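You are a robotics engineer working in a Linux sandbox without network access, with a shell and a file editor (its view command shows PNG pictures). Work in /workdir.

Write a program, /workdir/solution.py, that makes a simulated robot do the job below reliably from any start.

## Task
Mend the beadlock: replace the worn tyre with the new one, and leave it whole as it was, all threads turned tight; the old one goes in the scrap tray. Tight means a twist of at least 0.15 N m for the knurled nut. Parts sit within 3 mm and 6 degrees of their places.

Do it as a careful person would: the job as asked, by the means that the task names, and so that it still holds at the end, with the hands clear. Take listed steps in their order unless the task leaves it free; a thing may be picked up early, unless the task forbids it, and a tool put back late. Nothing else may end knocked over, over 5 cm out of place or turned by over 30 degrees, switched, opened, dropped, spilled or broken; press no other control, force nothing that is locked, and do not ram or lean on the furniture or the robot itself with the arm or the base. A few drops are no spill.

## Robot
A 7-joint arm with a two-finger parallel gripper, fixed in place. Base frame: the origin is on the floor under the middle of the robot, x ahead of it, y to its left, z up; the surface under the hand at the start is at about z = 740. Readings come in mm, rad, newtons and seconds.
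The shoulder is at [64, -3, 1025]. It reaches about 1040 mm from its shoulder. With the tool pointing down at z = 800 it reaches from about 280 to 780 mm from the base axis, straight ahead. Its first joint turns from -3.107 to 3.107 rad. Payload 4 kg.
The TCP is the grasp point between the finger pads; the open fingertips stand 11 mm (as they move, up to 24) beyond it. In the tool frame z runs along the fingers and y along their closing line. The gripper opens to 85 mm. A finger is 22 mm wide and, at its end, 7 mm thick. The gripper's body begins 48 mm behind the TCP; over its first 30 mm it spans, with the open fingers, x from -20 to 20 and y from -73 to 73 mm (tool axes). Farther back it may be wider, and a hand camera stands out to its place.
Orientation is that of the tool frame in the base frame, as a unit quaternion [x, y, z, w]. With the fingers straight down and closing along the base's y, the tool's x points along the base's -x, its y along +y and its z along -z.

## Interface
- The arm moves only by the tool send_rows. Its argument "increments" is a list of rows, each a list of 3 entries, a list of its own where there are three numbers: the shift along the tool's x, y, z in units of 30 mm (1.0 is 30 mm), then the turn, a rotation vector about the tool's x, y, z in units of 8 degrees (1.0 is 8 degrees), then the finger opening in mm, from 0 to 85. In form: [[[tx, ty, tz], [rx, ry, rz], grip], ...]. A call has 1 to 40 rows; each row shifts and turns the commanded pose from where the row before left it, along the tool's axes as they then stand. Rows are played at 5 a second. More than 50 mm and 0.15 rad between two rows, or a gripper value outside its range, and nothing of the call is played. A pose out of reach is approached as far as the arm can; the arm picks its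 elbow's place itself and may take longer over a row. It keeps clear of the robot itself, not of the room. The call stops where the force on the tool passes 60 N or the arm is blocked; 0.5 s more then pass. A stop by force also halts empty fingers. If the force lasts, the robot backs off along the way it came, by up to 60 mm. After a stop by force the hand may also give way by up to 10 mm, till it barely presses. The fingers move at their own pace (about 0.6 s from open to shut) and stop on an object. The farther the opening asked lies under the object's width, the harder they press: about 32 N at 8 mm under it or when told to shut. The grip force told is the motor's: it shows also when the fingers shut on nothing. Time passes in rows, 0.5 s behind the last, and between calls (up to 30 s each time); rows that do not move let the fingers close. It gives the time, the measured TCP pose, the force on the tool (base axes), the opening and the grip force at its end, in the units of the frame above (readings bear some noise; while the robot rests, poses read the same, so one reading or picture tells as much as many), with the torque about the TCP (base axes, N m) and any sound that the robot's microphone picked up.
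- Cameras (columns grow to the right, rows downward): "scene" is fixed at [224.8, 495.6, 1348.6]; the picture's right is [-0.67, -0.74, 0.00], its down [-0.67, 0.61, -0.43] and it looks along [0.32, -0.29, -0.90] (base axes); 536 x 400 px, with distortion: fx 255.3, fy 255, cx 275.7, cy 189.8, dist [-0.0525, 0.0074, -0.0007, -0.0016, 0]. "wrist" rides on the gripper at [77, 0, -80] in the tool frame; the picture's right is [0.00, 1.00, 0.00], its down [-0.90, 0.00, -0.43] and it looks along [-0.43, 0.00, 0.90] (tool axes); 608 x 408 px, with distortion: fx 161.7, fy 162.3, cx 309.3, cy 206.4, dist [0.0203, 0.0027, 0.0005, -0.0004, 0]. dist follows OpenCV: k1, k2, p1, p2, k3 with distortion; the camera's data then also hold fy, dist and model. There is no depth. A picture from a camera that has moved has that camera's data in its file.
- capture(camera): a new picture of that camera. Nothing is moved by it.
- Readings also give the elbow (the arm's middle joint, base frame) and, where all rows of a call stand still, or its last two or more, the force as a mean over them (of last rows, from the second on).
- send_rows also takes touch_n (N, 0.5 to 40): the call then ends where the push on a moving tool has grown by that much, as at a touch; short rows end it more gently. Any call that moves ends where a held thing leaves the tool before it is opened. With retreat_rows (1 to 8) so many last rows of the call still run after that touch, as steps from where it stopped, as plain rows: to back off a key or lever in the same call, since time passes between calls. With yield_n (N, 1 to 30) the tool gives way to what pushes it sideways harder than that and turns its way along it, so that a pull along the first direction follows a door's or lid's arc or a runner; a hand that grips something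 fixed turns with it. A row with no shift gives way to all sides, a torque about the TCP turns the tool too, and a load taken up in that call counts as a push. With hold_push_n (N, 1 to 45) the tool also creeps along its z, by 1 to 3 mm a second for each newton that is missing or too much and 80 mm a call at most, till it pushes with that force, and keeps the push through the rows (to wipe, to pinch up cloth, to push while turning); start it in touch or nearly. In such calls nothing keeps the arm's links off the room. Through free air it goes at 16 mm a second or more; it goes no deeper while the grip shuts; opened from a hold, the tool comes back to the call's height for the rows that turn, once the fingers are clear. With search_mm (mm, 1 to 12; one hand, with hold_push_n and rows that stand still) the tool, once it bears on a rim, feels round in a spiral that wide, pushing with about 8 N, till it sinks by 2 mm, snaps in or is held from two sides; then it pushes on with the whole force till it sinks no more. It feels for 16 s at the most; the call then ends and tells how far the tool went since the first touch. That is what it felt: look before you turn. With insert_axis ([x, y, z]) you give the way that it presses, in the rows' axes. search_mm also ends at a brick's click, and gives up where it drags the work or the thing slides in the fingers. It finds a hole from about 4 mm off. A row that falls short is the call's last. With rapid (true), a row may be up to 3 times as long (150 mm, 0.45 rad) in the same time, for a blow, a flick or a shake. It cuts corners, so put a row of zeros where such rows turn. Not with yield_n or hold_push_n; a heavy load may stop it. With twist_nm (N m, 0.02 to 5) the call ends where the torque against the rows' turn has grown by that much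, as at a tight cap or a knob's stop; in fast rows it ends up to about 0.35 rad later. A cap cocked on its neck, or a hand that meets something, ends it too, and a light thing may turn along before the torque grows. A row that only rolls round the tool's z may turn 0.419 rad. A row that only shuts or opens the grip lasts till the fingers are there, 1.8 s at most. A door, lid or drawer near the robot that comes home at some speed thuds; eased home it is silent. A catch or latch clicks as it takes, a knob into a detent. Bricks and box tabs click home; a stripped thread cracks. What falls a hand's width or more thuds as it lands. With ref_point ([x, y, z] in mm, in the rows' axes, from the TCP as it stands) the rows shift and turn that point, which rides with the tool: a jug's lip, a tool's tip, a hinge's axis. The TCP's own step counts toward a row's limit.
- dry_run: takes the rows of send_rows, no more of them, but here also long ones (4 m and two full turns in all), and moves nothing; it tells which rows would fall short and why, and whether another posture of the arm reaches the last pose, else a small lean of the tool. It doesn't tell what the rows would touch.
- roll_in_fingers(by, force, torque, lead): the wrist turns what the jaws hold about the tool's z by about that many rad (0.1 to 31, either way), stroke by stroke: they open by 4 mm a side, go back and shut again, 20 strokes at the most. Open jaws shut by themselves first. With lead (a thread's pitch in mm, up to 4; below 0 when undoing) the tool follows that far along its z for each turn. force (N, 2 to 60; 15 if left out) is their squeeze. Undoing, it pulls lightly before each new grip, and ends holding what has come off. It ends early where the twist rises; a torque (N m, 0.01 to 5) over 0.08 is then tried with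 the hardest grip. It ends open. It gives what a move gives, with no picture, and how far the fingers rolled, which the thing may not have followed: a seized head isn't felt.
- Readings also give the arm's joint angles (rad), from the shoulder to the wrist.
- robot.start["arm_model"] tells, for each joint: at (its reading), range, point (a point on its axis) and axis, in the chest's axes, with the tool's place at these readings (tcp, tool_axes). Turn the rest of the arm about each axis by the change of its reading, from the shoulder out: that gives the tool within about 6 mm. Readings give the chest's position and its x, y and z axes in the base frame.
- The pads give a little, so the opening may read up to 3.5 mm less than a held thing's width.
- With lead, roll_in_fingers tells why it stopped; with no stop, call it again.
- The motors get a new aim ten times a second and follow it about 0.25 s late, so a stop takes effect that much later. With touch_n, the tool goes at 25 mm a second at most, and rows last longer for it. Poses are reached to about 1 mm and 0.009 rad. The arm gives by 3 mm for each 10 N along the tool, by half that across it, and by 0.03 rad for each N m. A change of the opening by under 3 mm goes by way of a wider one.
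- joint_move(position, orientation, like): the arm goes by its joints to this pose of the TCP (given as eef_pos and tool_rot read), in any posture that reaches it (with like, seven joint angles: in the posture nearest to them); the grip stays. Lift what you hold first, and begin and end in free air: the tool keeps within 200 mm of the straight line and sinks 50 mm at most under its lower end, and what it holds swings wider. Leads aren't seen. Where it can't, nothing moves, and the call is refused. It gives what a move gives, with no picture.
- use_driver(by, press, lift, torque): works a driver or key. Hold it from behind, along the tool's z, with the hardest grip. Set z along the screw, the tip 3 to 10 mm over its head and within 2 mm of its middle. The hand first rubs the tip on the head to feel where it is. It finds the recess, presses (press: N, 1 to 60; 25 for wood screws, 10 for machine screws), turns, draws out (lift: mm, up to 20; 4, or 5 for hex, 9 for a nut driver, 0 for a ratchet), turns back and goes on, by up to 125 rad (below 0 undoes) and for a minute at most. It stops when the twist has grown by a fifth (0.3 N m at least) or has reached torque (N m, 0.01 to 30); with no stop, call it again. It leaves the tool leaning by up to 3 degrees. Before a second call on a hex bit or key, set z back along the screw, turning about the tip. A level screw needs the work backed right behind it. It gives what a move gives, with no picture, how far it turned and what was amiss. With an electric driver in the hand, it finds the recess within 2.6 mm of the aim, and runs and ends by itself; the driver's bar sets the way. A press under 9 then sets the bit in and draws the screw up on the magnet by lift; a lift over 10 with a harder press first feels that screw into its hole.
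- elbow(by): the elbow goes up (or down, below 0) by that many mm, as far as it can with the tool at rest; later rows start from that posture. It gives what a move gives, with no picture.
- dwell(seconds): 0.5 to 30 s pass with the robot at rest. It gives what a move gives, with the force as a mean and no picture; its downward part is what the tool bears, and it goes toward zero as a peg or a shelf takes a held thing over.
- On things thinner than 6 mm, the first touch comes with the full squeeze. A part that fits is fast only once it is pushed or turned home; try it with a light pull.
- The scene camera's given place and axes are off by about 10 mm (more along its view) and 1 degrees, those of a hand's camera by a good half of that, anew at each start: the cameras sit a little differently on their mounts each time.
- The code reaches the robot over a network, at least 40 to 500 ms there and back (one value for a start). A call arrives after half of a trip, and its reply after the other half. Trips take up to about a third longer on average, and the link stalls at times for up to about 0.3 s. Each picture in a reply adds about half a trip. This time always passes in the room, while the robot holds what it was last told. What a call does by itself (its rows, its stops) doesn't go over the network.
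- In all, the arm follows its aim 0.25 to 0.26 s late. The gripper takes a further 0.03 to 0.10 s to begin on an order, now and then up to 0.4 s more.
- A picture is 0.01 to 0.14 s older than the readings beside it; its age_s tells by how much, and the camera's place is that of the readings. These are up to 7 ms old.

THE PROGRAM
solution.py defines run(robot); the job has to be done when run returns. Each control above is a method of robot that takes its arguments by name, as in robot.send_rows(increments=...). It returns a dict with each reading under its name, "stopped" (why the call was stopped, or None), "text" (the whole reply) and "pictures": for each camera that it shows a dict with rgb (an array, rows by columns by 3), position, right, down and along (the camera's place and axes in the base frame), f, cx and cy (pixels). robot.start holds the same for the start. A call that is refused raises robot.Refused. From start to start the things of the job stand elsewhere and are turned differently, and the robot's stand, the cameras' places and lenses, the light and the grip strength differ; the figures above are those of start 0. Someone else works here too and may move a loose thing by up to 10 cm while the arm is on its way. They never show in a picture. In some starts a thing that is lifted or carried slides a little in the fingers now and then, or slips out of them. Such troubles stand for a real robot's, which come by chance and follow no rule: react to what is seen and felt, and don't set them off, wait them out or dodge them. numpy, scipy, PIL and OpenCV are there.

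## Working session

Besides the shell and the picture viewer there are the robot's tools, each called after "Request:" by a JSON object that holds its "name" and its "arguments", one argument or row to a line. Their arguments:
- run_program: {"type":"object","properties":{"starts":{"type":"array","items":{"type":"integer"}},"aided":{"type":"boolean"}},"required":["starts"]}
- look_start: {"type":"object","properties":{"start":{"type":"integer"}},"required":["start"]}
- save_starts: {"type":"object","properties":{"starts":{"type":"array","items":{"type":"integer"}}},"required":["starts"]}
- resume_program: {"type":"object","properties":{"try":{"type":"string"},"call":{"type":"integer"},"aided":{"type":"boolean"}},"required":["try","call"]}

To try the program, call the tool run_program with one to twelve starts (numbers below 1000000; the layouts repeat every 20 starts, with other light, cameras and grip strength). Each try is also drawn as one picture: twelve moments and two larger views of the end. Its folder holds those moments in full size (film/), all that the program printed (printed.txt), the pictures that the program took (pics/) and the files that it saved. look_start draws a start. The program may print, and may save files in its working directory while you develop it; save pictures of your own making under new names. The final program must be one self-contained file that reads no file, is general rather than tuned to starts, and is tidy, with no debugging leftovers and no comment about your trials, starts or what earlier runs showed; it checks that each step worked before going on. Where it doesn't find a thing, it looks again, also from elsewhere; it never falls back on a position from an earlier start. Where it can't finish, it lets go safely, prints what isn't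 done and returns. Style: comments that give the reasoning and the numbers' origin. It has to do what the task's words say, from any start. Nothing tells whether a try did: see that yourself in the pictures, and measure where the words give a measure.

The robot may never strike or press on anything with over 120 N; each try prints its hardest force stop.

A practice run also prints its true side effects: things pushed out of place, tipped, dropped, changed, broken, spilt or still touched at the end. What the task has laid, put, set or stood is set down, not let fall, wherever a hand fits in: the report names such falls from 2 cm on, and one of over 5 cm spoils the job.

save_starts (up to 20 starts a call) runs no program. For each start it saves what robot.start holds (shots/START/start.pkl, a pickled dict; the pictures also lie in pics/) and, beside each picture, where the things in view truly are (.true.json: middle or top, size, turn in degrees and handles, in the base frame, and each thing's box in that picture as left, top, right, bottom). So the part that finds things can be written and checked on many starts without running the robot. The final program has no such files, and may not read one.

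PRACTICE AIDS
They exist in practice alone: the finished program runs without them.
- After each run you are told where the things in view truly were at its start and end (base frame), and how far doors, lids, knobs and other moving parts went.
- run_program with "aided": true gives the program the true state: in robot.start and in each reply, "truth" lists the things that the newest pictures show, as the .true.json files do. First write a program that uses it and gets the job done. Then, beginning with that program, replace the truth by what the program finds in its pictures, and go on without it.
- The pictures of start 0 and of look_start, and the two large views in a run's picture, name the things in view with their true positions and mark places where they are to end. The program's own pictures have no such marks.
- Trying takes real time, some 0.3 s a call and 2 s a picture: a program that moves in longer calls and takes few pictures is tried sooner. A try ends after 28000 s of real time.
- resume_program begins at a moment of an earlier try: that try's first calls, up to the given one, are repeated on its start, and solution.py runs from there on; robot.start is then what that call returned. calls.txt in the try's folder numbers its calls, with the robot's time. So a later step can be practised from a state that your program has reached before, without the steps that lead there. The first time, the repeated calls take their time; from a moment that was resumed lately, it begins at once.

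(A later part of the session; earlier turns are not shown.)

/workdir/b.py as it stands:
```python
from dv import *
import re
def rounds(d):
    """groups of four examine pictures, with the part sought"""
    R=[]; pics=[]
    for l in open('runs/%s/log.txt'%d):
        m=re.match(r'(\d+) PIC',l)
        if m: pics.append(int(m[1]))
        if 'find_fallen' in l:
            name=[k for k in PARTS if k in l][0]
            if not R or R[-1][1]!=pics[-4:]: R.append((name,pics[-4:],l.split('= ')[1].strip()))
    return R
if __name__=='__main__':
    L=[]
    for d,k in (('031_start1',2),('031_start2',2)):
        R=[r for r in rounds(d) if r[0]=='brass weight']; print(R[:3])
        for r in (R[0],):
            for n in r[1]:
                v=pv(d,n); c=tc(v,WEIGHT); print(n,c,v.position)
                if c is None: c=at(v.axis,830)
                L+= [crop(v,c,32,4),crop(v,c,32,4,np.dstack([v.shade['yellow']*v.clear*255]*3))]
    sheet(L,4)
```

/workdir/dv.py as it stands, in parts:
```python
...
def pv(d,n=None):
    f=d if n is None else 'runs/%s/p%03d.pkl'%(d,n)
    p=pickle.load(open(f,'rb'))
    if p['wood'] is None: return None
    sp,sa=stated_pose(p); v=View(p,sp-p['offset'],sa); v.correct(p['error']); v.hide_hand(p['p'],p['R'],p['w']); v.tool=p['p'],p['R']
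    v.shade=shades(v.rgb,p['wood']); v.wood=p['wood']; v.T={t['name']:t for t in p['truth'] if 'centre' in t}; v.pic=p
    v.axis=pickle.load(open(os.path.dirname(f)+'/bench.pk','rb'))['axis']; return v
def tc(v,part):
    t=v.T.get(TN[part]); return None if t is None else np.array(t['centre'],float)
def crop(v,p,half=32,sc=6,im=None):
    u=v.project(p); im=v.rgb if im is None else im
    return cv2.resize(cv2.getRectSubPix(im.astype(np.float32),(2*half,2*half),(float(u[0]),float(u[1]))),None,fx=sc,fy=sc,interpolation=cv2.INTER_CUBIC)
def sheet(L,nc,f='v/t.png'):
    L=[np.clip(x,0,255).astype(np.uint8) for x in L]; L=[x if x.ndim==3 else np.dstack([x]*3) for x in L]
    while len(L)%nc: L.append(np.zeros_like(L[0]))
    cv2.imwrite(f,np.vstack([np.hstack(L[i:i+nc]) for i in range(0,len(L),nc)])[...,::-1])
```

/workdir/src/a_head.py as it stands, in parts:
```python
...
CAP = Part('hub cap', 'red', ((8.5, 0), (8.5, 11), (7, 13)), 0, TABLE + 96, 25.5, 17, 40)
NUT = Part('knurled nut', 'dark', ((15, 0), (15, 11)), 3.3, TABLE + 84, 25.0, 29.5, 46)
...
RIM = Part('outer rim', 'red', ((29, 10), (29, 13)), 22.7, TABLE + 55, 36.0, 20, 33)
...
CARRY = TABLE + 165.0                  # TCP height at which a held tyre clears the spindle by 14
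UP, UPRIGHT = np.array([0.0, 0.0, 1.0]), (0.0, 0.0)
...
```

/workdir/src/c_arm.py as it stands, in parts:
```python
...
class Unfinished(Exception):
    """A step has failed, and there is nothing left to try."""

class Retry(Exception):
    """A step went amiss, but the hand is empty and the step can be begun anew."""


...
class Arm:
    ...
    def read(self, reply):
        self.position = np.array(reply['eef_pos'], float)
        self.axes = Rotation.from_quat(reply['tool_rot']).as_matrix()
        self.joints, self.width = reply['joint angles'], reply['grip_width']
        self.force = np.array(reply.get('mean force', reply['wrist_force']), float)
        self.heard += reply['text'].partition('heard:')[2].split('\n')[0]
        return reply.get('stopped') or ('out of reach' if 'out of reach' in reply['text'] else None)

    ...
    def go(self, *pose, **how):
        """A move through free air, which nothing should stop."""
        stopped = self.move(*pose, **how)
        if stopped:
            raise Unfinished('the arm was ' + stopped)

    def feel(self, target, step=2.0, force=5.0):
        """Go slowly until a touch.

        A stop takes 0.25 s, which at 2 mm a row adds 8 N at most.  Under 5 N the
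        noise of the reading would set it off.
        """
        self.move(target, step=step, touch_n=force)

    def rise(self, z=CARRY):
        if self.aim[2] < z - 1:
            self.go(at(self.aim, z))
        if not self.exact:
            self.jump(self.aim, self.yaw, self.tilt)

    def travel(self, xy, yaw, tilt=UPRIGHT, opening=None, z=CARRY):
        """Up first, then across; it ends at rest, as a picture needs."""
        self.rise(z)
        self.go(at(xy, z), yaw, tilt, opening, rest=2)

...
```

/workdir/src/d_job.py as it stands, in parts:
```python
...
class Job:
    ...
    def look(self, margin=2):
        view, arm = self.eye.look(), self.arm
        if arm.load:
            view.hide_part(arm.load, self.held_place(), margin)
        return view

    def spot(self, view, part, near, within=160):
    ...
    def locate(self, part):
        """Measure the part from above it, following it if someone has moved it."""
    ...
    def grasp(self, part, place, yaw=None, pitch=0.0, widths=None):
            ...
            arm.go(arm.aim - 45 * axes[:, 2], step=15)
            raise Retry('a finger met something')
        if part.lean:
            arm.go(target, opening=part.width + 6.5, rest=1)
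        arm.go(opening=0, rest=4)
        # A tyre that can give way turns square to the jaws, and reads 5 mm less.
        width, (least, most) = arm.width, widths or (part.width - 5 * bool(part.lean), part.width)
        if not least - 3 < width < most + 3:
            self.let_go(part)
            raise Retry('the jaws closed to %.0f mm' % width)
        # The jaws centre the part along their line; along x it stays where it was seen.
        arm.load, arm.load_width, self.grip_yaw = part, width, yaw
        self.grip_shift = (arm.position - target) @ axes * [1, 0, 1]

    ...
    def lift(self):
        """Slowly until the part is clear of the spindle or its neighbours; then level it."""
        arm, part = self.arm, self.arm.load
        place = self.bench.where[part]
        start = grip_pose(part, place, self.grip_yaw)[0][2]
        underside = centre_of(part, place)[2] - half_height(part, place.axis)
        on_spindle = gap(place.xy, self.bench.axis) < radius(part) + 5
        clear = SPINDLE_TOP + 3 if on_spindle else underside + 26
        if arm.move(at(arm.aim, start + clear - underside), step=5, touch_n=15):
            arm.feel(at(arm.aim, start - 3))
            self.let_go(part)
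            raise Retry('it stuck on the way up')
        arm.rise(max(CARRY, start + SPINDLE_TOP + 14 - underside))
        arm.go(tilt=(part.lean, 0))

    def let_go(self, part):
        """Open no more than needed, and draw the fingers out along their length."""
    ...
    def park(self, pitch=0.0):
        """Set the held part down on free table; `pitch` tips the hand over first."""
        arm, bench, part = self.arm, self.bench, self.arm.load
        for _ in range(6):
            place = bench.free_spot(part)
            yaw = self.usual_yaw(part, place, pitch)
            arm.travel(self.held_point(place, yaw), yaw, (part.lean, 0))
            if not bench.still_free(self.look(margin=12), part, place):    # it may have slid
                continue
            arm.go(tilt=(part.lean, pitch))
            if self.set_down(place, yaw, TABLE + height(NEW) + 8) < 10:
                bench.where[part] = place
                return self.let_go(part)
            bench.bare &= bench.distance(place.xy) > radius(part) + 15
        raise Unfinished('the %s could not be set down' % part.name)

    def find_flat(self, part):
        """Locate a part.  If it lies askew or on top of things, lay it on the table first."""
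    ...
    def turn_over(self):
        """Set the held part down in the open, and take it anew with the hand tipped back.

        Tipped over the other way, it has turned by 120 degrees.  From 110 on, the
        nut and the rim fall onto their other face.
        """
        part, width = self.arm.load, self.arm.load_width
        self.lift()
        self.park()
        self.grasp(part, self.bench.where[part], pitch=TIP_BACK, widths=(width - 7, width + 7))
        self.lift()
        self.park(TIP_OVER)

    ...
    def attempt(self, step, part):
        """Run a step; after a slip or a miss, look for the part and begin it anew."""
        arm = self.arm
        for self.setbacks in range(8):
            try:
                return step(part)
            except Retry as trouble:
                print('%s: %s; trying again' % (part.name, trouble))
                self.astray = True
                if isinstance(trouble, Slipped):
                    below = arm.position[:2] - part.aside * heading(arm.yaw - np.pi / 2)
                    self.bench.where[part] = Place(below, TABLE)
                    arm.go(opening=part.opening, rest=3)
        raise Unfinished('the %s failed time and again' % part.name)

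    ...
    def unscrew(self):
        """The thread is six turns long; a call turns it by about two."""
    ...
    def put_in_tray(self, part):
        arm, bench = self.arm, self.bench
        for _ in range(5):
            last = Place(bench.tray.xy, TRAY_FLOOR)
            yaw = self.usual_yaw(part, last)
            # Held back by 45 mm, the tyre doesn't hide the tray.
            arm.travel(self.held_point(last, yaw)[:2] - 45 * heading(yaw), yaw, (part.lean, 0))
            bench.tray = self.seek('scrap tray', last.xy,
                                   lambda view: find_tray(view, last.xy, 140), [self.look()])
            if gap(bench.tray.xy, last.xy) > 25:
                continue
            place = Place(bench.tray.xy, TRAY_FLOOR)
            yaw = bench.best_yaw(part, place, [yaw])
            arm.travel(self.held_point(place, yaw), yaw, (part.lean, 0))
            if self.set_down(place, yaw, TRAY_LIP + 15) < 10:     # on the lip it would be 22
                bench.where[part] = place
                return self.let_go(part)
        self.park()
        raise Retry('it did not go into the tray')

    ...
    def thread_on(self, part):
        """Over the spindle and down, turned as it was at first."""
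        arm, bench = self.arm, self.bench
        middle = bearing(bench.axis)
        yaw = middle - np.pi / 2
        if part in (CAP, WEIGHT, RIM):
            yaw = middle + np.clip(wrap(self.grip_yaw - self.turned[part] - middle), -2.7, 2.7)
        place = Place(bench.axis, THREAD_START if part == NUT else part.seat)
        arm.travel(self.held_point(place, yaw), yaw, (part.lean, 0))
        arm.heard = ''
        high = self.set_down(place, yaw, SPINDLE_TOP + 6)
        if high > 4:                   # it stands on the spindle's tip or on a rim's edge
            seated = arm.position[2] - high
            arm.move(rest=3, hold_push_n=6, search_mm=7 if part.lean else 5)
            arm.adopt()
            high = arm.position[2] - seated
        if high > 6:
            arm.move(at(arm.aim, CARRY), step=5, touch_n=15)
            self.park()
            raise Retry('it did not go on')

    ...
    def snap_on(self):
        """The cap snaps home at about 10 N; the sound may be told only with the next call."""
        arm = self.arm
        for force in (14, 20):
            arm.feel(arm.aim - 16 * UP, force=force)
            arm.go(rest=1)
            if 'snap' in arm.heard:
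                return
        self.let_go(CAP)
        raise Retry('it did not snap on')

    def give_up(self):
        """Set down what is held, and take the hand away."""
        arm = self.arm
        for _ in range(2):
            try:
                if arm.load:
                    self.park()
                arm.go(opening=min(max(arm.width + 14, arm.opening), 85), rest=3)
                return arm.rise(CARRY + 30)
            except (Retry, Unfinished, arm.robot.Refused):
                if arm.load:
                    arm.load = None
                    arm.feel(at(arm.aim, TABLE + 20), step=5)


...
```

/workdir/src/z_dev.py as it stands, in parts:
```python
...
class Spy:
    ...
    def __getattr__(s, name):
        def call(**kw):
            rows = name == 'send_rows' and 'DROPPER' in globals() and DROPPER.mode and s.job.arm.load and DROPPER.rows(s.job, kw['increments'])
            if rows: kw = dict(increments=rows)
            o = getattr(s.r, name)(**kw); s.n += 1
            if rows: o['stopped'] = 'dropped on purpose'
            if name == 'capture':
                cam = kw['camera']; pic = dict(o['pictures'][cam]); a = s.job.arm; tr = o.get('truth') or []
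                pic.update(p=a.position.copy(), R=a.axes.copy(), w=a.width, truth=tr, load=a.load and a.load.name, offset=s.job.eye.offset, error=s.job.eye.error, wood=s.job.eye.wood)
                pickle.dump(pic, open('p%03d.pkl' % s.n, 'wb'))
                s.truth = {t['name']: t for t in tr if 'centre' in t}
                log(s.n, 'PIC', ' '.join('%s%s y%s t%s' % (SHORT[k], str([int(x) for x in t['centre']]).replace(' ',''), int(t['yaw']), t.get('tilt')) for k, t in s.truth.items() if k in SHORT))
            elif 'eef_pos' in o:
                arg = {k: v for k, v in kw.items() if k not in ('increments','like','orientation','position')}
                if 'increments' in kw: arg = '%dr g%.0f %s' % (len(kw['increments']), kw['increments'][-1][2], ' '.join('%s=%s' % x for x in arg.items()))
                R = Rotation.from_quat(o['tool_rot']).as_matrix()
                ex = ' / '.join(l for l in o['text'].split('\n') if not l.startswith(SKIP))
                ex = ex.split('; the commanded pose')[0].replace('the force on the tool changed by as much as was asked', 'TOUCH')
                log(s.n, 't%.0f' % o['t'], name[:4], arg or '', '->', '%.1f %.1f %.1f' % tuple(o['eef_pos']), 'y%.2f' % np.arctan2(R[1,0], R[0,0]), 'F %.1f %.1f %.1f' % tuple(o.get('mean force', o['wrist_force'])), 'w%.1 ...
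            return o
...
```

```bash
cd /workdir; sed -n '/^88 PIC/,$p' runs/034_start3/log.txt | grep -v PIC | cut -c1-200 | sed -n '1,22p;44,60p'; echo; grep -B3 -A2 DROP runs/034_start5/log.txt | tail -6 | cut -c1-170; echo; sed -n '/^429 PIC/,/^446/p' runs/034_start7/log.txt | grep -v PIC| cut -c1-150
```

```text
     hollow [ 305.4 -346.3  749. ] [0.2 1.  0. ] = 0.20 
     hollow [ 305.4 -346.3  749. ] [-0.2 -1.  -0. ] = 0.04 
     find_fallen hub cap = (305.4,-346.3;742.5 tilt 90 az -99) 0.64 (4.3s)
     examine hub cap = (305.4,-346.3;742.5 tilt 90 az -99) (9.0s)
!! hub cap: it lies badly; laying it flat
     best_yaw hub cap (305.4,-346.3;740.0) [-1.7] = -2.16 
89 t176 send 3r g85  -> 290.8 -343.9 905.6 y2.99 F 0.2 -0.6 0.3 w85.0 
90 t179 send 11r g60  -> 305.5 -346.6 905.3 y-2.16 F -0.1 -0.1 -0.1 w59.8 
91 t180 send 5r g40  -> 304.9 -347.0 810.1 y-2.16 F -1.1 0.6 0.8 w40.1 
92 t183 send 9r g40 touch_n=7 -> 304.9 -345.9 765.0 y-2.16 F 0.0 0.5 0.8 w40.1 
93 t185 send 4r g0  -> 305.4 -346.0 765.3 y-2.16 F 0.0 -0.1 -0.2 w18.6 
94 t187 send 6r g0 touch_n=15 -> 305.7 -346.1 791.4 y-2.16 F 0.5 0.5 -0.8 w18.6 
95 t188 send 4r g0  -> 305.4 -346.5 905.4 y-2.16 F 0.2 0.4 -0.1 w18.6 
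     free_spot hub cap = (297.0,-330.4;740.0) 
     best_yaw hub cap (297.0,-330.4;740.0) [-2.5  0.6] 1.22 = -1.70 
96 t191 send 6r g0  -> 296.5 -330.2 904.6 y-1.71 F -0.2 0.0 0.0 w18.6 
     still_free hub cap (297.0,-330.4;740.0) = True 
98 t194 send 9r g0  -> 296.6 -330.0 905.3 y-1.70 F 0.0 -0.4 0.3 w18.6 
99 t196 send 6r g0  -> 296.6 -330.4 815.8 y-1.71 F 0.4 -0.1 -0.5 w18.6 
100 t198 send 8r g0 touch_n=5 -> 296.9 -330.4 777.0 y-1.70 F 0.5 0.8 0.5 w18.6 
101 t201 send 10r g0 touch_n=5.0 -> 296.9 -330.6 760.8 y-1.69 F -0.5 -0.6 0.9 w18.6 stopped in row 10: TOUCH
     set_down (297.0,-330.4;740.0) -1.70 791.00 = -4.50 

195 t588 send 4r g0  -> 259.9 439.1 784.5 y-0.42 F 0.2 -0.2 0.1 w31.2 
196 t590 send 6r g0 touch_n=15 -> 259.8 438.7 811.8 y-0.41 F 0.2 0.3 -1.0 w31.2 
197 t591 send 4r g0  -> 261.1 438.4 907.4 y-0.42 F 0.2 0.3 -0.1 w31.2 
     DROP travel 2
198 t595 send 11r g0  -> 382.3 474.1 903.8 y-0.58 F -0.0 0.2 -0.2 w0.0 heard: thud, thud
!! new tyre: it slipped out of the fingers; trying again

     hollow [388.5 503.7 749.7] [-0.6  0.8  0.1] = 0.59 
     hollow [388.5 503.7 749.7] [ 0.6 -0.8 -0.1] = 0.26 
     find_fallen hub cap = (388.5,503.7;743.2 tilt 94 az -56) 0.68 (3.8s)
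     examine hub cap = (388.5,503.7;743.2 tilt 94 az -56) (8.4s)
!! hub cap: it lies badly; laying it flat
     best_yaw hub cap (388.5,503.7;740.0) [-1.] = -0.97 
430 t1257 send 3r g85  -> 398.6 490.4 906.4 y-0.94 F -0.2 0.2 -0.3 w85.3 
431 t1258 send 3r g60  -> 387.5 502.7 905.4 y-0.97 F -0.1 0.2 -0.1 w60.1 
432 t1260 send 5r g40  -> 388.3 504.0 811.8 y-0.97 F 1.3 0.1 0.3 w39.7 
433 t1263 send 9r g40 touch_n=7 -> 387.9 503.4 765.9 y-0.97 F 0.0 -0.3 0.4 w39.7 
434 t1265 send 4r g0  -> 388.0 503.3 765.8 y-0.97 F -0.0 0.3 -0.2 w16.4 
435 t1266 send 6r g0 touch_n=15 -> 388.2 503.8 792.0 y-0.97 F -0.6 -0.5 -0.1 w16.4 
436 t1268 send 4r g0  -> 388.7 502.5 906.6 y-0.97 F 0.4 1.1 -0.8 w16.4 
     free_spot hub cap = (330.5,447.0;740.0) 
     best_yaw hub cap (330.5,447.0;740.0) [-0.5  2.6] 1.22 = 0.14 
437 t1271 send 10r g0  -> 329.2 445.9 905.5 y0.13 F -0.5 -0.6 -0.4 w16.4 
     still_free hub cap (330.5,447.0;740.0) = True 
439 t1274 send 9r g0  -> 330.4 446.6 905.6 y0.13 F 0.4 -0.7 -0.4 w16.4 
440 t1276 send 6r g0  -> 331.7 447.1 815.5 y0.14 F 1.2 0.7 0.6 w16.4 
441 t1279 send 8r g0 touch_n=5 -> 330.7 447.3 777.3 y0.14 F 0.6 -0.2 -0.2 w16.4 
442 t1282 send 10r g0 touch_n=5.0 -> 330.5 446.6 760.8 y0.14 F 0.3 -0.8 1.4 w16.4 stopped in row 10: TOUCH
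     set_down (330.5,447.0;740.0) 0.14 791.00 = -5.00 
443 t1283 send 3r g40  -> 330.4 446.6 761.1 y0.14 F 0.1 -0.2 1.6 w40.5 
444 t1284 send 3r g40  -> 287.8 440.6 775.2 y0.13 F -0.2 0.0 -0.7 w40.5 
445 t1286 send 5r g40  -> 288.5 439.8 906.3 y0.14 F 0.2 -0.7 0.9 w40.5 
446 t1287 join  -> 288.6 441.5 904.8 y0.14 F 1.1 0.4 -0.1 w40.5 
```

```bash
cd /workdir; cat > f.py <<'EOF'
from b import *
L=[]
def show(d,n,part,h):
    v=pv(d,n); c=tc(v,part); L.append(cv2.resize(crop(v,c,h,4),(200,200)))
def last(d,nm,upto): return [r for r in rounds(d) if r[0]==nm and r[1][-1]<=upto]
for d,k in (('034_start3',45),('034_start3',88),('034_start7',429),('034_start7',501),('034_start7',529)):
    for n in last(d,'hub cap',k)[-1][1]: show(d,n,CAP,20)
sheet(L,4)
EOF
python3 f.py
```

```text
(no output)
```

View /workdir/v/t.png

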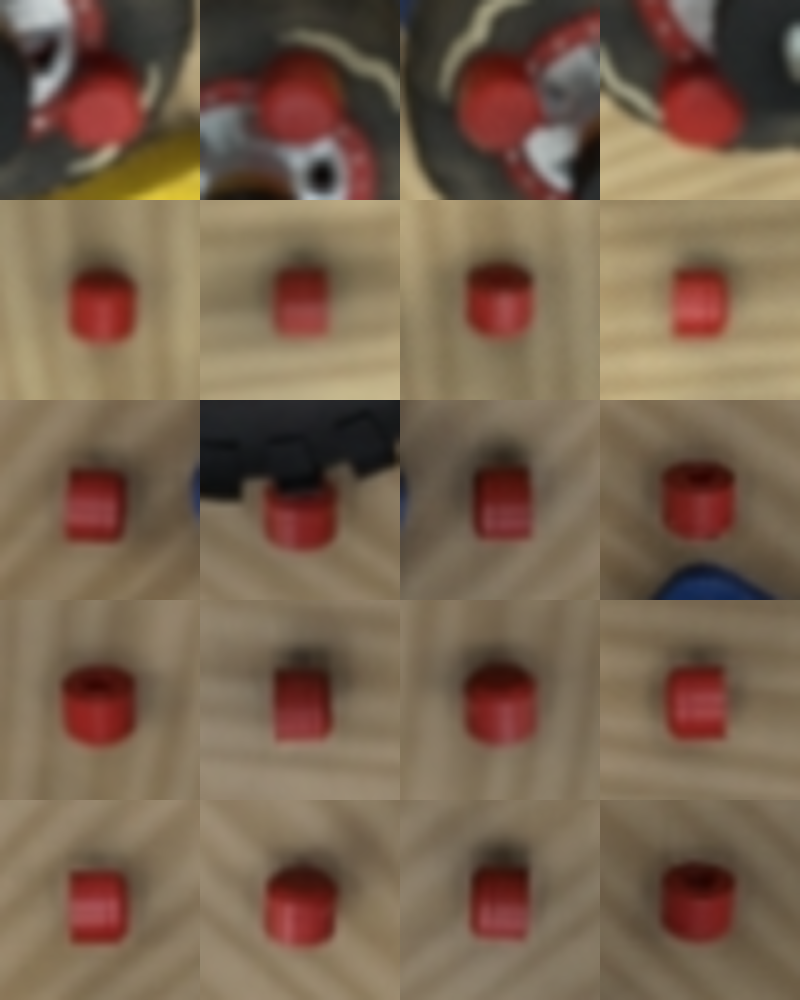

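```bash
cd /workdir; sed -n '/^101 t/,$p' runs/034_start3/log.txt | grep -v PIC | cut -c1-230; grep -n "did not snap" -B12 runs/034_start7/log.txt | grep -v PIC | cut -c1-170; grep -h "upside\|turn_over\|push_over" runs/034_*/log.txt
```

```text
101 t201 send 10r g0 touch_n=5.0 -> 296.9 -330.6 760.8 y-1.69 F -0.5 -0.6 0.9 w18.6 stopped in row 10: TOUCH
     set_down (297.0,-330.4;740.0) -1.70 791.00 = -4.50 
102 t202 send 3r g40  -> 297.4 -330.3 761.2 y-1.70 F -0.4 -0.7 1.6 w40.3 
103 t204 send 4r g40  -> 302.5 -288.6 775.9 y-1.70 F -0.6 -0.1 0.7 w40.3 
104 t205 send 5r g40  -> 301.4 -288.0 905.2 y-1.70 F -0.4 0.2 0.3 w40.3 
105 t206 join  -> 302.6 -288.5 904.6 y-1.70 F -0.1 0.4 -0.7 w40.3 
106 t207 send 1r g40  -> 302.6 -288.7 925.4 y-1.70 F -0.2 0.4 0.1 w40.3 
107 t211 send 17r g85  -> 282.0 -328.1 925.4 y2.98 F 0.2 0.1 -0.1 w84.7 
108 t212 send 2r g85  -> 282.1 -328.1 925.5 y2.98 F -0.2 0.1 0.1 w84.7 
110 t216 send 14r g85  -> 294.4 -344.9 924.8 y-1.74 F 0.1 0.1 -0.0 w84.7 
112 t220 send 14r g85  -> 312.0 -333.4 925.3 y-0.17 F -0.4 0.1 0.4 w84.7 
114 t222 send 14r g85  -> 309.0 -326.9 924.7 y0.24 F -0.5 0.9 0.0 w84.7 out of reach, approached as far as the arm can: row 4 (row 4: joint 6, 7 at its end (1 is at the shoulder); short by 1.0 mm and 0.105 rad)
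!! Stopped: the arm was out of reach.  Not done: take off the hub cap, take off the knurled nut, take off the brass weight, take off the outer rim, put the worn tyre in the scrap tray, put on the new tyre, put on the outer rim, pu
115 t223 send 3r g85  -> 309.0 -326.9 925.1 y0.24 F 0.0 0.3 -0.0 w84.7 
116 t224 send 1r g85  -> 308.6 -325.3 935.1 y0.24 F 0.1 0.0 0.7 w84.7 
117 t225 join  -> 308.9 -326.8 934.9 y0.24 F 0.4 -0.2 0.4 w84.7 
771-572 t1552 send 4r g0  -> 340.1 447.5 906.4 y-1.05 F -0.6 -0.1 -0.8 w16.7 
772-573 t1554 send 6r g0  -> 330.9 566.2 905.1 y-1.56 F -0.5 0.6 -0.1 w16.7 
773-574 t1556 send 3r g0  -> 330.8 565.7 876.2 y-1.56 F -0.1 -0.5 0.1 w16.7 
774-575 t1558 send 12r g0 touch_n=5.0 -> 330.3 566.9 861.8 y-1.56 F 0.2 -1.3 1.1 w16.7 stopped in row 11: TOUCH
775-     set_down (330.5,567.0;836.0) -1.57 851.00 = 0.60 
776-576 t1561 send 8r g0 touch_n=14 -> 330.3 567.1 859.2 y-1.56 F -0.1 -0.1 0.4 w16.3 stopped in row 8: TOUCH
777-577 t1562 send 1r g0  -> 330.2 567.2 859.2 y-1.56 F -0.1 0.3 0.4 w16.3 
778-578 t1564 send 8r g0 touch_n=20 -> 330.2 567.2 859.2 y-1.56 F 0.2 0.1 -0.6 w16.3 stopped in row 8: TOUCH
779-579 t1565 send 1r g0  -> 330.3 567.2 859.2 y-1.56 F -0.3 0.4 0.3 w16.3 
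780-580 t1567 send 3r g40  -> 330.2 567.2 859.2 y-1.56 F -0.0 0.1 0.1 w39.6 heard: snap
781-581 t1568 send 3r g40  -> 330.7 567.4 904.1 y-1.56 F 0.3 0.4 -0.7 w39.6 
782-582 t1569 join  -> 330.2 567.4 904.4 y-1.56 F -1.3 -1.2 -0.2 w39.6 
783:!! hub cap: it did not snap on; trying again
```

```bash
cd /workdir; python3 - <<'EOF'
def sub(f,a,b):
    s=open(f).read(); assert s.count(a)==1,(f,a,s.count(a)); open(f,'w').write(s.replace(a,b))
H,V,A,J='src/a_head.py','src/b_vision.py','src/c_arm.py','src/d_job.py'
sub(A,'''class Retry(Exception):
    """A step went amiss, but the hand is empty and the step can be begun anew."""''','''class Retry(Unfinished):
    """A step went amiss, but it can be begun anew."""''')
sub(A,'''            raise Unfinished('the arm was ' + stopped)''','''            raise (Retry if stopped == 'out of reach' else Unfinished)('the arm was ' + stopped)''')
sub(A,'''    def travel(self, xy, yaw, tilt=UPRIGHT, opening=None, z=CARRY):
        """Up first, then across; it ends at rest, as a picture needs."""
        self.rise(z)
''','''    def level(self, lean=0.0):
        """Tipping the hand far swings the elbow aside, which uses up the last joint's range."""
        far = np.hypot(*self.tilt) > 0.4
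        self.go(tilt=(lean, 0))
        if far:
            self.read(self.robot.elbow(by=300))

    def travel(self, xy, yaw, tilt=UPRIGHT, opening=None, z=CARRY):
        """Up first, then across; it ends at rest, as a picture needs."""
        self.rise(z)
        if np.hypot(*self.tilt) > 0.4:
            self.level()
''')
sub(J,'''        arm.go(tilt=(part.lean, 0))
''','''        arm.level(part.lean)
''')
sub(J,'''            try:
                return step(part)''','''            try:
                if arm.load:
                    self.park()
                return step(part)''')
sub(J,'''        self.park()
        raise Retry('it did not go into the tray')''','''        raise Retry('it did not go into the tray')''')
sub(J,'''            self.park()
            raise Retry('it did not go on')''','''            raise Retry('it did not go on')''')
sub(J,'''            except (Retry, Unfinished, arm.robot.Refused):''','''            except (Unfinished, arm.robot.Refused):''')
sub(J,'''        for _ in range(6):
            place = self.locate(part)''','''        for _ in range(10):
            place = self.locate(part)''')
sub(J,'''        """The cap snaps home at about 10 N; the sound may be told only with the next call."""
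        arm = self.arm
        for force in (14, 20):
            arm.feel(arm.aim - 16 * UP, force=force)
            arm.go(rest=1)
            if 'snap' in arm.heard:
                return
        self.let_go(CAP)
        raise Retry('it did not snap on')
''','''        """The cap snaps home at about 10 N, or as the fingers free it after that."""
        arm = self.arm
        for force in (14, 20):
            if 'snap' not in arm.heard:
                arm.feel(arm.aim - 16 * UP, force=force)
                arm.go(rest=1)
''')
sub(J,'''        self.let_go(part)
        place = self.locate(part)
''','''        self.let_go(part)
        if part == CAP and 'snap' not in self.arm.heard:
            raise Retry('it did not snap on')
        place = self.locate(part)
''')
sub('src/z_dev.py',"""'w%.1f' % o['grip_width'], ex)""","""'w%.1f' % o['grip_width'], 'j3 %.1f j7 %.1f' % (o['joint angles'][2], o['joint angles'][6]) if abs(o['joint angles'][2]) > 0.15 or name == 'elbow' else '', ex)""")
EOF
cat > src/y_flip.py <<'EOF'

# ---- development only: park the nut and the rim upside down, to practise turning them over
_take_off0, _put_on0 = Job.take_off, Job.put_on
def _take_off1(s, part):
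    if part not in (NUT, RIM) or s.setbacks: return _take_off0(s, part)
    s.grasp(part, s.find_flat(part))
    if part == NUT: s.unscrew()
    s.turn_over(); s.look()
def _put_on1(s, part):
    s.astray = s.astray or part == RIM
    return _put_on0(s, part)
Job.take_off, Job.put_on = _take_off1, _put_on1
EOF
cat > mk.sh <<'EOF'
#!/bin/bash
cd /workdir
case "$1" in
 final) cat src/[a-d]_*.py > solution.py;;
 "") cat src/[a-d]_*.py src/z_dev.py > solution.py;;
 *) cat src/[a-d]_*.py src/y_$1.py src/z_dev.py > solution.py;;
esac
python3 -m py_compile solution.py; wc -l solution.py
EOF
./mk.sh flip
```

```text
1574 solution.py
```

Request:
{"name": "run_program", "arguments": {
  "starts": [3,6,8,9],
  "aided": true
}}

```text
start 3: the program ran to its end; ended at 1016 s after 343 calls; force stops 0; side effects: none; picture: runs/035_start3/film.png
truly, at the start (base frame, mm): inner rim middle [417.0, -330.0, 772.0], turned -90.0 degrees; new tyre middle [472.0, -186.0, 762.0], turned -95.0 degrees; outer rim middle [417.0, -330.0, 806.0], turned -90.0 degrees; brass hub weight middle [417.0, -330.0, 820.0], turned -90.0 degrees; knurled nut middle [417.0, -330.0, 830.0], turned -90.0 degrees; hub cap middle [417.0, -330.0, 842.0], turned -90.0 degrees; worn tyre middle [417.0, -330.0, 785.0], turned -90.0 degrees; scrap tray top [359.0, -487.0, 744.0], turned -96.0 degrees; red fuse middle [509.0, 179.0, 756.0], turned -90.0 degrees; narrow terminal plug middle [565.0, 183.0, 758.0], turned -90.0 degrees; relay middle [619.0, 187.0, 761.0], turned -90.0 degrees; fuse holder middle [567.0, 217.0, 747.0], turned -90.0 degrees; blue fuse middle [509.0, 255.0, 756.0], turned -90.0 degrees; wide terminal plug middle [565.0, 243.0, 758.0], turned -90.0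 degrees; radio module middle [619.0, 245.0, 754.0], turned -90.0 degrees
truly, at the end (base frame, mm): inner rim middle [417.0, -330.0, 772.0], turned -91.0 degrees; new tyre middle [417.0, -331.0, 785.0], turned -114.0 degrees; outer rim middle [417.0, -330.0, 806.0], turned -91.0 degrees; knurled nut middle [417.0, -330.0, 829.0], turned -8.0 degrees; hub cap middle [417.0, -330.0, 842.0], turned -90.0 degrees; worn tyre middle [357.0, -489.0, 766.0], turned -103.0 degrees; scrap tray top [358.0, -487.0, 744.0], turned -96.0 degrees; scrap tray middle [358.0, -487.0, 753.0], turned -96.0 degrees; leaflet middle [745.0, -390.0, 873.0], turned -100.0 degrees; green jerry can middle [467.0, -694.0, 764.0], turned -97.0 degrees
outer rim: the arm was out of reach; trying again
knurled nut: it was upside down; trying again
The new tyre is on, the wheel is whole and tight, the worn tyre is in the tray.

start 6: the program ran to its end; ended at 1225 s after 422 calls; force stops 0; side effects: none; picture: runs/035_start6/film.png
truly, at the start (base frame, mm): inner rim middle [330.0, 467.0, 772.0], turned 0.0 degrees; new tyre middle [201.0, 462.0, 762.0], turned 179.0 degrees; outer rim middle [330.0, 467.0, 806.0], turned 0.0 degrees; knurled nut middle [330.0, 467.0, 830.0], turned 0.0 degrees; hub cap middle [330.0, 467.0, 842.0], turned 0.0 degrees; worn tyre middle [330.0, 467.0, 785.0], turned 0.0 degrees; scrap tray top [526.0, 480.0, 744.0], turned 14.0 degrees; leaflet middle [391.0, 701.0, 873.0], turned -6.0 degrees
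truly, at the end (base frame, mm): inner rim middle [330.0, 467.0, 772.0], turned 5.0 degrees; new tyre middle [330.0, 467.0, 785.0], turned 166.0 degrees; outer rim middle [330.0, 467.0, 806.0], turned -147.0 degrees; knurled nut middle [330.0, 467.0, 829.0], turned 53.0 degrees; hub cap middle [330.0, 467.0, 842.0], turned -1.0 degrees; worn tyre middle [528.0, 480.0, 766.0], turned -10.0 degrees; scrap tray top [525.0, 480.0, 744.0], turned 14.0 degrees; leaflet middle [391.0, 701.0, 873.0], turned -6.0 degrees; scrap tray middle [525.0, 480.0, 753.0], turned 14.0 degrees; green jerry can middle [694.0, 517.0, 764.0], turned -7.0 degrees; thumb nut middle [707.0, 447.0, 748.0], turned 0.0 degrees; sand ladder middle [720.0, 383.0, 752.0], turned 0.0 degrees
outer rim: it lies badly; laying it flat
knurled nut: it was upside down; trying again
The new tyre is on, the wheel is whole and tight, the worn tyre is in the tray.

start 8: the program ran to its end; ended at 1477 s after 506 calls; force stops 0; side effects: none; picture: runs/035_start8/film.png
truly, at the start (base frame, mm): inner rim middle [417.0, -380.0, 772.0], turned -90.0 degrees; new tyre middle [516.0, -255.0, 762.0], turned 3.0 degrees; outer rim middle [417.0, -380.0, 806.0], turned -90.0 degrees; knurled nut middle [417.0, -380.0, 830.0], turned -90.0 degrees; hub cap middle [417.0, -380.0, 842.0], turned -90.0 degrees; worn tyre middle [417.0, -380.0, 785.0], turned -90.0 degrees; scrap tray top [366.0, -559.0, 744.0], turned -113.0 degrees
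truly, at the end (base frame, mm): inner rim middle [417.0, -380.0, 772.0], turned -90.0 degrees; new tyre middle [417.0, -380.0, 785.0], turned -34.0 degrees; outer rim middle [417.0, -380.0, 806.0], turned 126.0 degrees; knurled nut middle [417.0, -380.0, 829.0], turned -38.0 degrees; hub cap middle [417.0, -380.0, 842.0], turned -90.0 degrees; worn tyre middle [366.0, -560.0, 766.0], turned -117.0 degrees; scrap tray top [366.0, -559.0, 744.0], turned -114.0 degrees; scrap tray middle [366.0, -559.0, 753.0], turned -114.0 degrees; leaflet middle [738.0, -410.0, 873.0], turned -79.0 degrees; green jerry can middle [467.0, -744.0, 764.0], turned -97.0 degrees; thumb nut middle [397.0, -757.0, 748.0], turned -90.0 degrees
new tyre: it is not on its seat; trying again
new tyre: it lies badly; laying it flat
outer rim: it lies badly; laying it flat
knurled nut: it was upside down; trying again
The new tyre is on, the wheel is whole and tight, the worn tyre is in the tray.

start 9: the program ran to its end; ended at 302 s after 60 calls; force stops 0; side effects: none; picture: runs/035_start9/film.png
truly, at the start (base frame, mm): inner rim middle [230.0, 517.0, 772.0], turned 0.0 degrees; new tyre middle [80.0, 573.0, 762.0], turned 134.0 degrees; outer rim middle [230.0, 517.0, 806.0], turned 0.0 degrees; knurled nut middle [230.0, 517.0, 830.0], turned 0.0 degrees; hub cap middle [230.0, 517.0, 842.0], turned 0.0 degrees; worn tyre middle [230.0, 517.0, 785.0], turned 0.0 degrees; scrap tray top [392.0, 576.0, 744.0], turned 15.0 degrees; scrap tray middle [392.0, 576.0, 753.0], turned 15.0 degrees
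truly, at the end (base frame, mm): inner rim middle [230.0, 517.0, 772.0], turned 0.0 degrees; new tyre middle [80.0, 573.0, 762.0], turned 134.0 degrees; outer rim middle [230.0, 517.0, 806.0], turned 0.0 degrees; brass hub weight middle [230.0, 517.0, 820.0], turned 0.0 degrees; knurled nut middle [122.0, 460.0, 745.0], turned -177.0 degrees; hub cap middle [230.0, 396.0, 746.0], turned -35.0 degrees; worn tyre middle [230.0, 517.0, 785.0], turned 0.0 degrees; scrap tray top [392.0, 576.0, 744.0], turned 15.0 degrees; scrap tray middle [392.0, 576.0, 753.0], turned 15.0 degrees
knurled nut: the arm was out of reach; trying again
Stopped: it found no way there; nothing moved.  Not done: take off the knurled nut, take off the brass weight, take off the outer rim, put the worn tyre in the scrap tray, put on the new tyre, put on the outer rim, put on the brass weight, put on the knurled nut, put on the hub cap.
```

```bash
cd /workdir; python3 rv.py 035 '*' 40 | cut -c1-130; grep -h elbo runs/035_*/log.txt | cut -c1-150 | head -8
```

```text
== 035_start3
  112 outer rim: the arm was out of reach
  133 rim true [544, -290, 751] r133 t0 | (544.3,-290.7;740.0) 0.38 0.54 
  206 rim true [544, -290, 751] r133 t0 | (544.3,-290.7;740.0) 0.38 0.53 
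  283 knurled nut: it was upside down
  304 nut true [295, -334, 745] r122 t0 | (294.7,-334.1;740.0) 0.70 0.68 
  343 The new tyre is on, the wheel is whole and tight, the worn tyre is in the tray.
== 035_start6
  204 rim true [490, 305, 751] r228 t180 | (490.2,304.7;740.0 tilt 180 az -180) 0.21 0.64 0.26 0.67 
  204 outer rim: it lies badly; laying it flat
  288 rim true [192, 536, 751] r154 t0 | (191.5,536.1;740.0) 0.50 0.09x 0.10x 0.32x 0.00x 0.24x 0.62 0.68 
  363 knurled nut: it was upside down
  384 nut true [253, 372, 745] r122 t0 | (253.3,371.6;740.0) 0.75 0.77 
  422 The new tyre is on, the wheel is whole and tight, the worn tyre is in the tray.
== 035_start8
  214 new true [409, -375, 791] r10 t18 | (409.2,-375.2;770.4 tilt 15 az 155) 0.60 0.53 
  214 new tyre: it is not on its seat
  233 new true [409, -375, 791] r10 t18 | (409.2,-374.9;770.2 tilt 15 az 159) 0.59 0.56 
  233 new tyre: it lies badly; laying it flat
  272 new true [479, -269, 762] r127 t0 | (479.9,-268.7;740.0) 0.61 0.51 
  310 rim true [317, -220, 751] r189 t180 | (317.1,-220.1;740.0 tilt 180 az -180) 0.13x 0.55 0.22 0.64 
  310 outer rim: it lies badly; laying it flat
  365 rim true [484, -284, 751] r117 t0 | (483.7,-283.8;740.0) 0.44 0.58 
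  446 knurled nut: it was upside down
  467 nut true [425, -260, 745] r120 t0 | (425.1,-260.2;740.0) 0.71 0.75 
  506 The new tyre is on, the wheel is whole and tight, the worn tyre is in the tray.
== 035_start9
  55 knurled nut: the arm was out of reach
  55 Stopped: it found no way there; nothing moved.  
63 t306 elbo {'by': 300} -> 290.8 -339.4 905.0 y-2.15 F 0.8 0.4 -0.1 w29.7 j3 0.1 j7 -1.1 out of reach, approached as far as the arm can: row 1
76 t329 elbo {'by': 300} -> 301.5 -288.1 904.7 y-1.70 F 0.1 0.4 0.2 w46.5 j3 0.2 j7 -0.7 out of reach, approached as far as the arm can: row 1
115 t393 elbo {'by': 300} -> 571.1 -241.7 945.4 y-0.53 F -0.3 0.6 0.8 w60.4 j3 0.0 j7 -0.1 out of reach, approached as far as the arm can: row 1
273 t685 elbo {'by': 300} -> 290.9 -339.6 904.8 y-2.15 F -0.1 0.1 0.0 w30.5 j3 0.4 j7 -1.0 out of reach, approached as far as the arm can: row 1
286 t708 elbo {'by': 300} -> 302.1 -289.6 924.8 y-1.70 F -0.1 0.0 -0.9 w45.4 j3 0.6 j7 -0.6 out of reach, approached as far as the arm can: row 1
63 t305 elbo {'by': 300} -> 270.5 359.7 905.3 y-0.72 F -0.3 0.3 -0.6 w29.9 j3 0.1 j7 -1.7 out of reach, approached as far as the arm can: row 1
76 t331 elbo {'by': 300} -> 297.8 343.7 905.1 y2.57 F 0.2 0.8 0.4 w46.2 j3 -0.5 j7 1.3 out of reach, approached as far as the arm can: row 1
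119 t411 elbo {'by': 300} -> 459.1 316.8 905.1 y-2.91 F 0.2 -0.3 0.2 w19.8 j3 -0.4 j7 2.5 out of reach, approached as far as the arm can: row 1
```

```bash
cd /workdir; ls; cat mk.sh; wc -l src/*.py; cat src/a_head.py
```

```text
__pycache__
a.py
b.py
base.py
c.py
cal.py
cal_body.py
crop.py
d.py
ds.py
dv.py
e.py
e1.py
ev.py
f.py
geo.py
lg.sh
mk.sh
old
ov.py
pics
pose.py
pre.py
runs
rv.py
shots
skel.py
solution.py
src
st.py
start0
sv.py
tile.py
tr.py
tt.py
v
z.py
#!/bin/bash
cd /workdir
case "$1" in
 final) cat src/[a-d]_*.py > solution.py;;
 "") cat src/[a-d]_*.py src/z_dev.py > solution.py;;
 *) cat src/[a-d]_*.py src/y_$1.py src/z_dev.py > solution.py;;
esac
python3 -m py_compile solution.py; wc -l solution.py
  133 src/a_head.py
  450 src/b_vision.py
  172 src/c_arm.py
  722 src/d_job.py
   43 src/x_exp1.py
   11 src/x_exp2.py
   12 src/x_exp3.py
   35 src/y_drop.py
   12 src/y_flip.py
   85 src/z_dev.py
 1675 total
"""Mend the beadlock wheel: take the stack apart, change the tyre, build it up again.

The wheel stands on a threaded spindle.  From the top: hub cap (snapped on),
knurled nut (threaded), brass weight, outer rim, tyre, inner rim (all loose).
Lengths are in mm, angles in rad, forces in N, and places in the base frame.
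"""
from collections import defaultdict, namedtuple

import cv2
import numpy as np
from scipy import ndimage
from scipy.optimize import least_squares
from scipy.spatial.transform import Rotation

# ---------------------------------------------------------------- the things
# Heights and diameters are the parts' own dimensions; they say nothing about
# where anything stands, which always comes from the pictures.
TABLE = 740.0                 # given with the task
SPINDLE_TOP = TABLE + 105.0
RING_Z = TABLE + 68.0         # upper face of the outer rim's red ring, on the wheel

# outline: (radius, height) of the circles whose hull is the part's silhouette.
# hole: radius of the opening in its upper face, or in the rim's ring.
# seat: height of its underside on the wheel.
# hold: TCP above its underside.  The fingertips reach 23 to 24 mm beyond the
#   TCP, so that they end 1 mm above the table; on the rim they hold the hub.
# width: what the jaws read on it.  opening: the jaws' gap for passing over it.
# aside, lean: a tyre is 104 mm across and the jaws open to 85, so they pinch its
#   wall, off its middle, and lean outward to keep the hand off the spindle.
Part = namedtuple('Part', 'name colour outline hole seat hold width opening aside lean',
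                  defaults=(0.0, 0.0))
CAP = Part('hub cap', 'red', ((8.5, 0), (8.5, 11), (7, 13)), 0, TABLE + 96, 25.5, 17, 40)
NUT = Part('knurled nut', 'dark', ((15, 0), (15, 11)), 3.3, TABLE + 84, 25.0, 29.5, 46)
WEIGHT = Part('brass weight', 'yellow', ((13, 0), (13, 7)), 3.3, TABLE + 77, 25.0, 25.5, 44)
RIM = Part('outer rim', 'red', ((29, 10), (29, 13)), 22.7, TABLE + 55, 36.0, 20, 33)
NEW = Part('new tyre', 'dark', ((44, 1), (50, 6), (52, 13), (52, 31), (50, 38), (44, 43)),
           26, TABLE + 23, 45.5, 31.5, 48, 42.3, np.radians(15))
WORN = NEW._replace(name='worn tyre')
# Upside down, the rim stands on its hub and shows its bare barrel, which the jaws span.
UPTURNED_RIM = RIM._replace(colour='metal', outline=((29, 9), (29, 12), (25.5, 22)), hole=3.3,
                            width=51, opening=70)
SMALL = (CAP, NUT, WEIGHT)             # the jaws span these
THREAD_START = NUT.seat + 6.5          # the nut's underside when it first meets the thread
TRAY_SIZE = np.array([150.0, 136.0])   # outer size at the lip
TRAY_FLOOR, TRAY_LIP = TABLE + 4.0, TABLE + 26.0

SHOULDER, SHOULDER_Z = np.array([64.0, -3.0]), 1025.0      # given with the task
CAMERA_OUT = 77.0                      # the hand camera's place along the tool's x
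TIP_BACK, TIP_OVER = np.radians([-50, 70])     # any farther, camera or wrist meet the table
CARRY = TABLE + 165.0                  # TCP height at which a held tyre clears the spindle by 14
UP, UPRIGHT = np.array([0.0, 0.0, 1.0]), (0.0, 0.0)

# A part's middle, and the height of its underside.  One that has fallen may be
# tilted about its middle from there, so that its top points along `axis`.
Place = namedtuple('Place', 'xy base axis', defaults=(UP,))


def at(xy, z):
    return np.array([xy[0], xy[1], z], float)


def heading(angle):
    return np.stack([np.cos(angle), np.sin(angle)], -1)


def bearing(xy):
    """Direction of a place as seen from the shoulder."""
    return float(np.arctan2(xy[1] - SHOULDER[1], xy[0] - SHOULDER[0]))


def wrap(angle):
    return (angle + np.pi) % (2 * np.pi) - np.pi


def gap(a, b):
    return float(np.hypot(a[0] - b[0], a[1] - b[1]))


def unit(v):
    return v / np.maximum(np.linalg.norm(v, axis=-1, keepdims=True), 1e-9)


def radius(part):
    return max(r for r, _ in part.outline)


def height(part):
    return max(z for _, z in part.outline)


def centre_of(part, place):
    return at(place.xy, place.base + height(part) / 2)


def half_height(part, axis):
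    """How far the part reaches above and below its middle when it is tilted."""
    return (radius(part) * np.hypot(axis[..., 0], axis[..., 1])
            + height(part) / 2 * np.abs(axis[..., 2]))


def fingertip(width):
    """How far the fingertips stand beyond the TCP: 24 mm shut, 11 mm wide open."""
    return float(np.interp(width, [17, 30, 45, 60, 85], [24.2, 23.4, 21.8, 18.9, 11.0]))


def tool_axes(yaw, tilt=UPRIGHT):
    """Fingers down with the camera's side towards `yaw`, then tilted about the tool's x and y.

    The first tilt leans the hand towards its +y; the second raises the camera's side.
    """
    c, s = np.cos(yaw), np.sin(yaw)
    upright = np.array([[c, s, 0], [s, -c, 0], [0, 0, -1.0]])
    return upright @ Rotation.from_rotvec([*tilt, 0]).as_matrix()


def grip_pose(part, place, yaw, pitch=0.0):
    """The TCP's place and the hand's tilt when it holds the part at that place.

    With the hand tipped by `pitch`, the pads' lowest corners stay over the part's middle.
    """
    tipped = unit(np.cross(UP, place.axis)) * np.arccos(place.axis[2])
    offset = at(part.aside * heading(yaw - np.pi / 2) - 14 * np.sin(pitch) * heading(yaw),
                part.hold - height(part) / 2)
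    return (centre_of(part, place) + Rotation.from_rotvec(tipped).apply(offset),
            (tipped @ tool_axes(yaw))[:2] + [part.lean, pitch])


def hover_point(tcp, axes):
    """Back along the fingers to carrying height; a hand that is tilted far needs more."""
    back = np.clip((CARRY - tcp[2]) / -axes[2, 2], 45, 130)
    return at(tcp - back * axes[:, 2], CARRY if axes[2, 2] < -0.96 else CARRY + 40)
```

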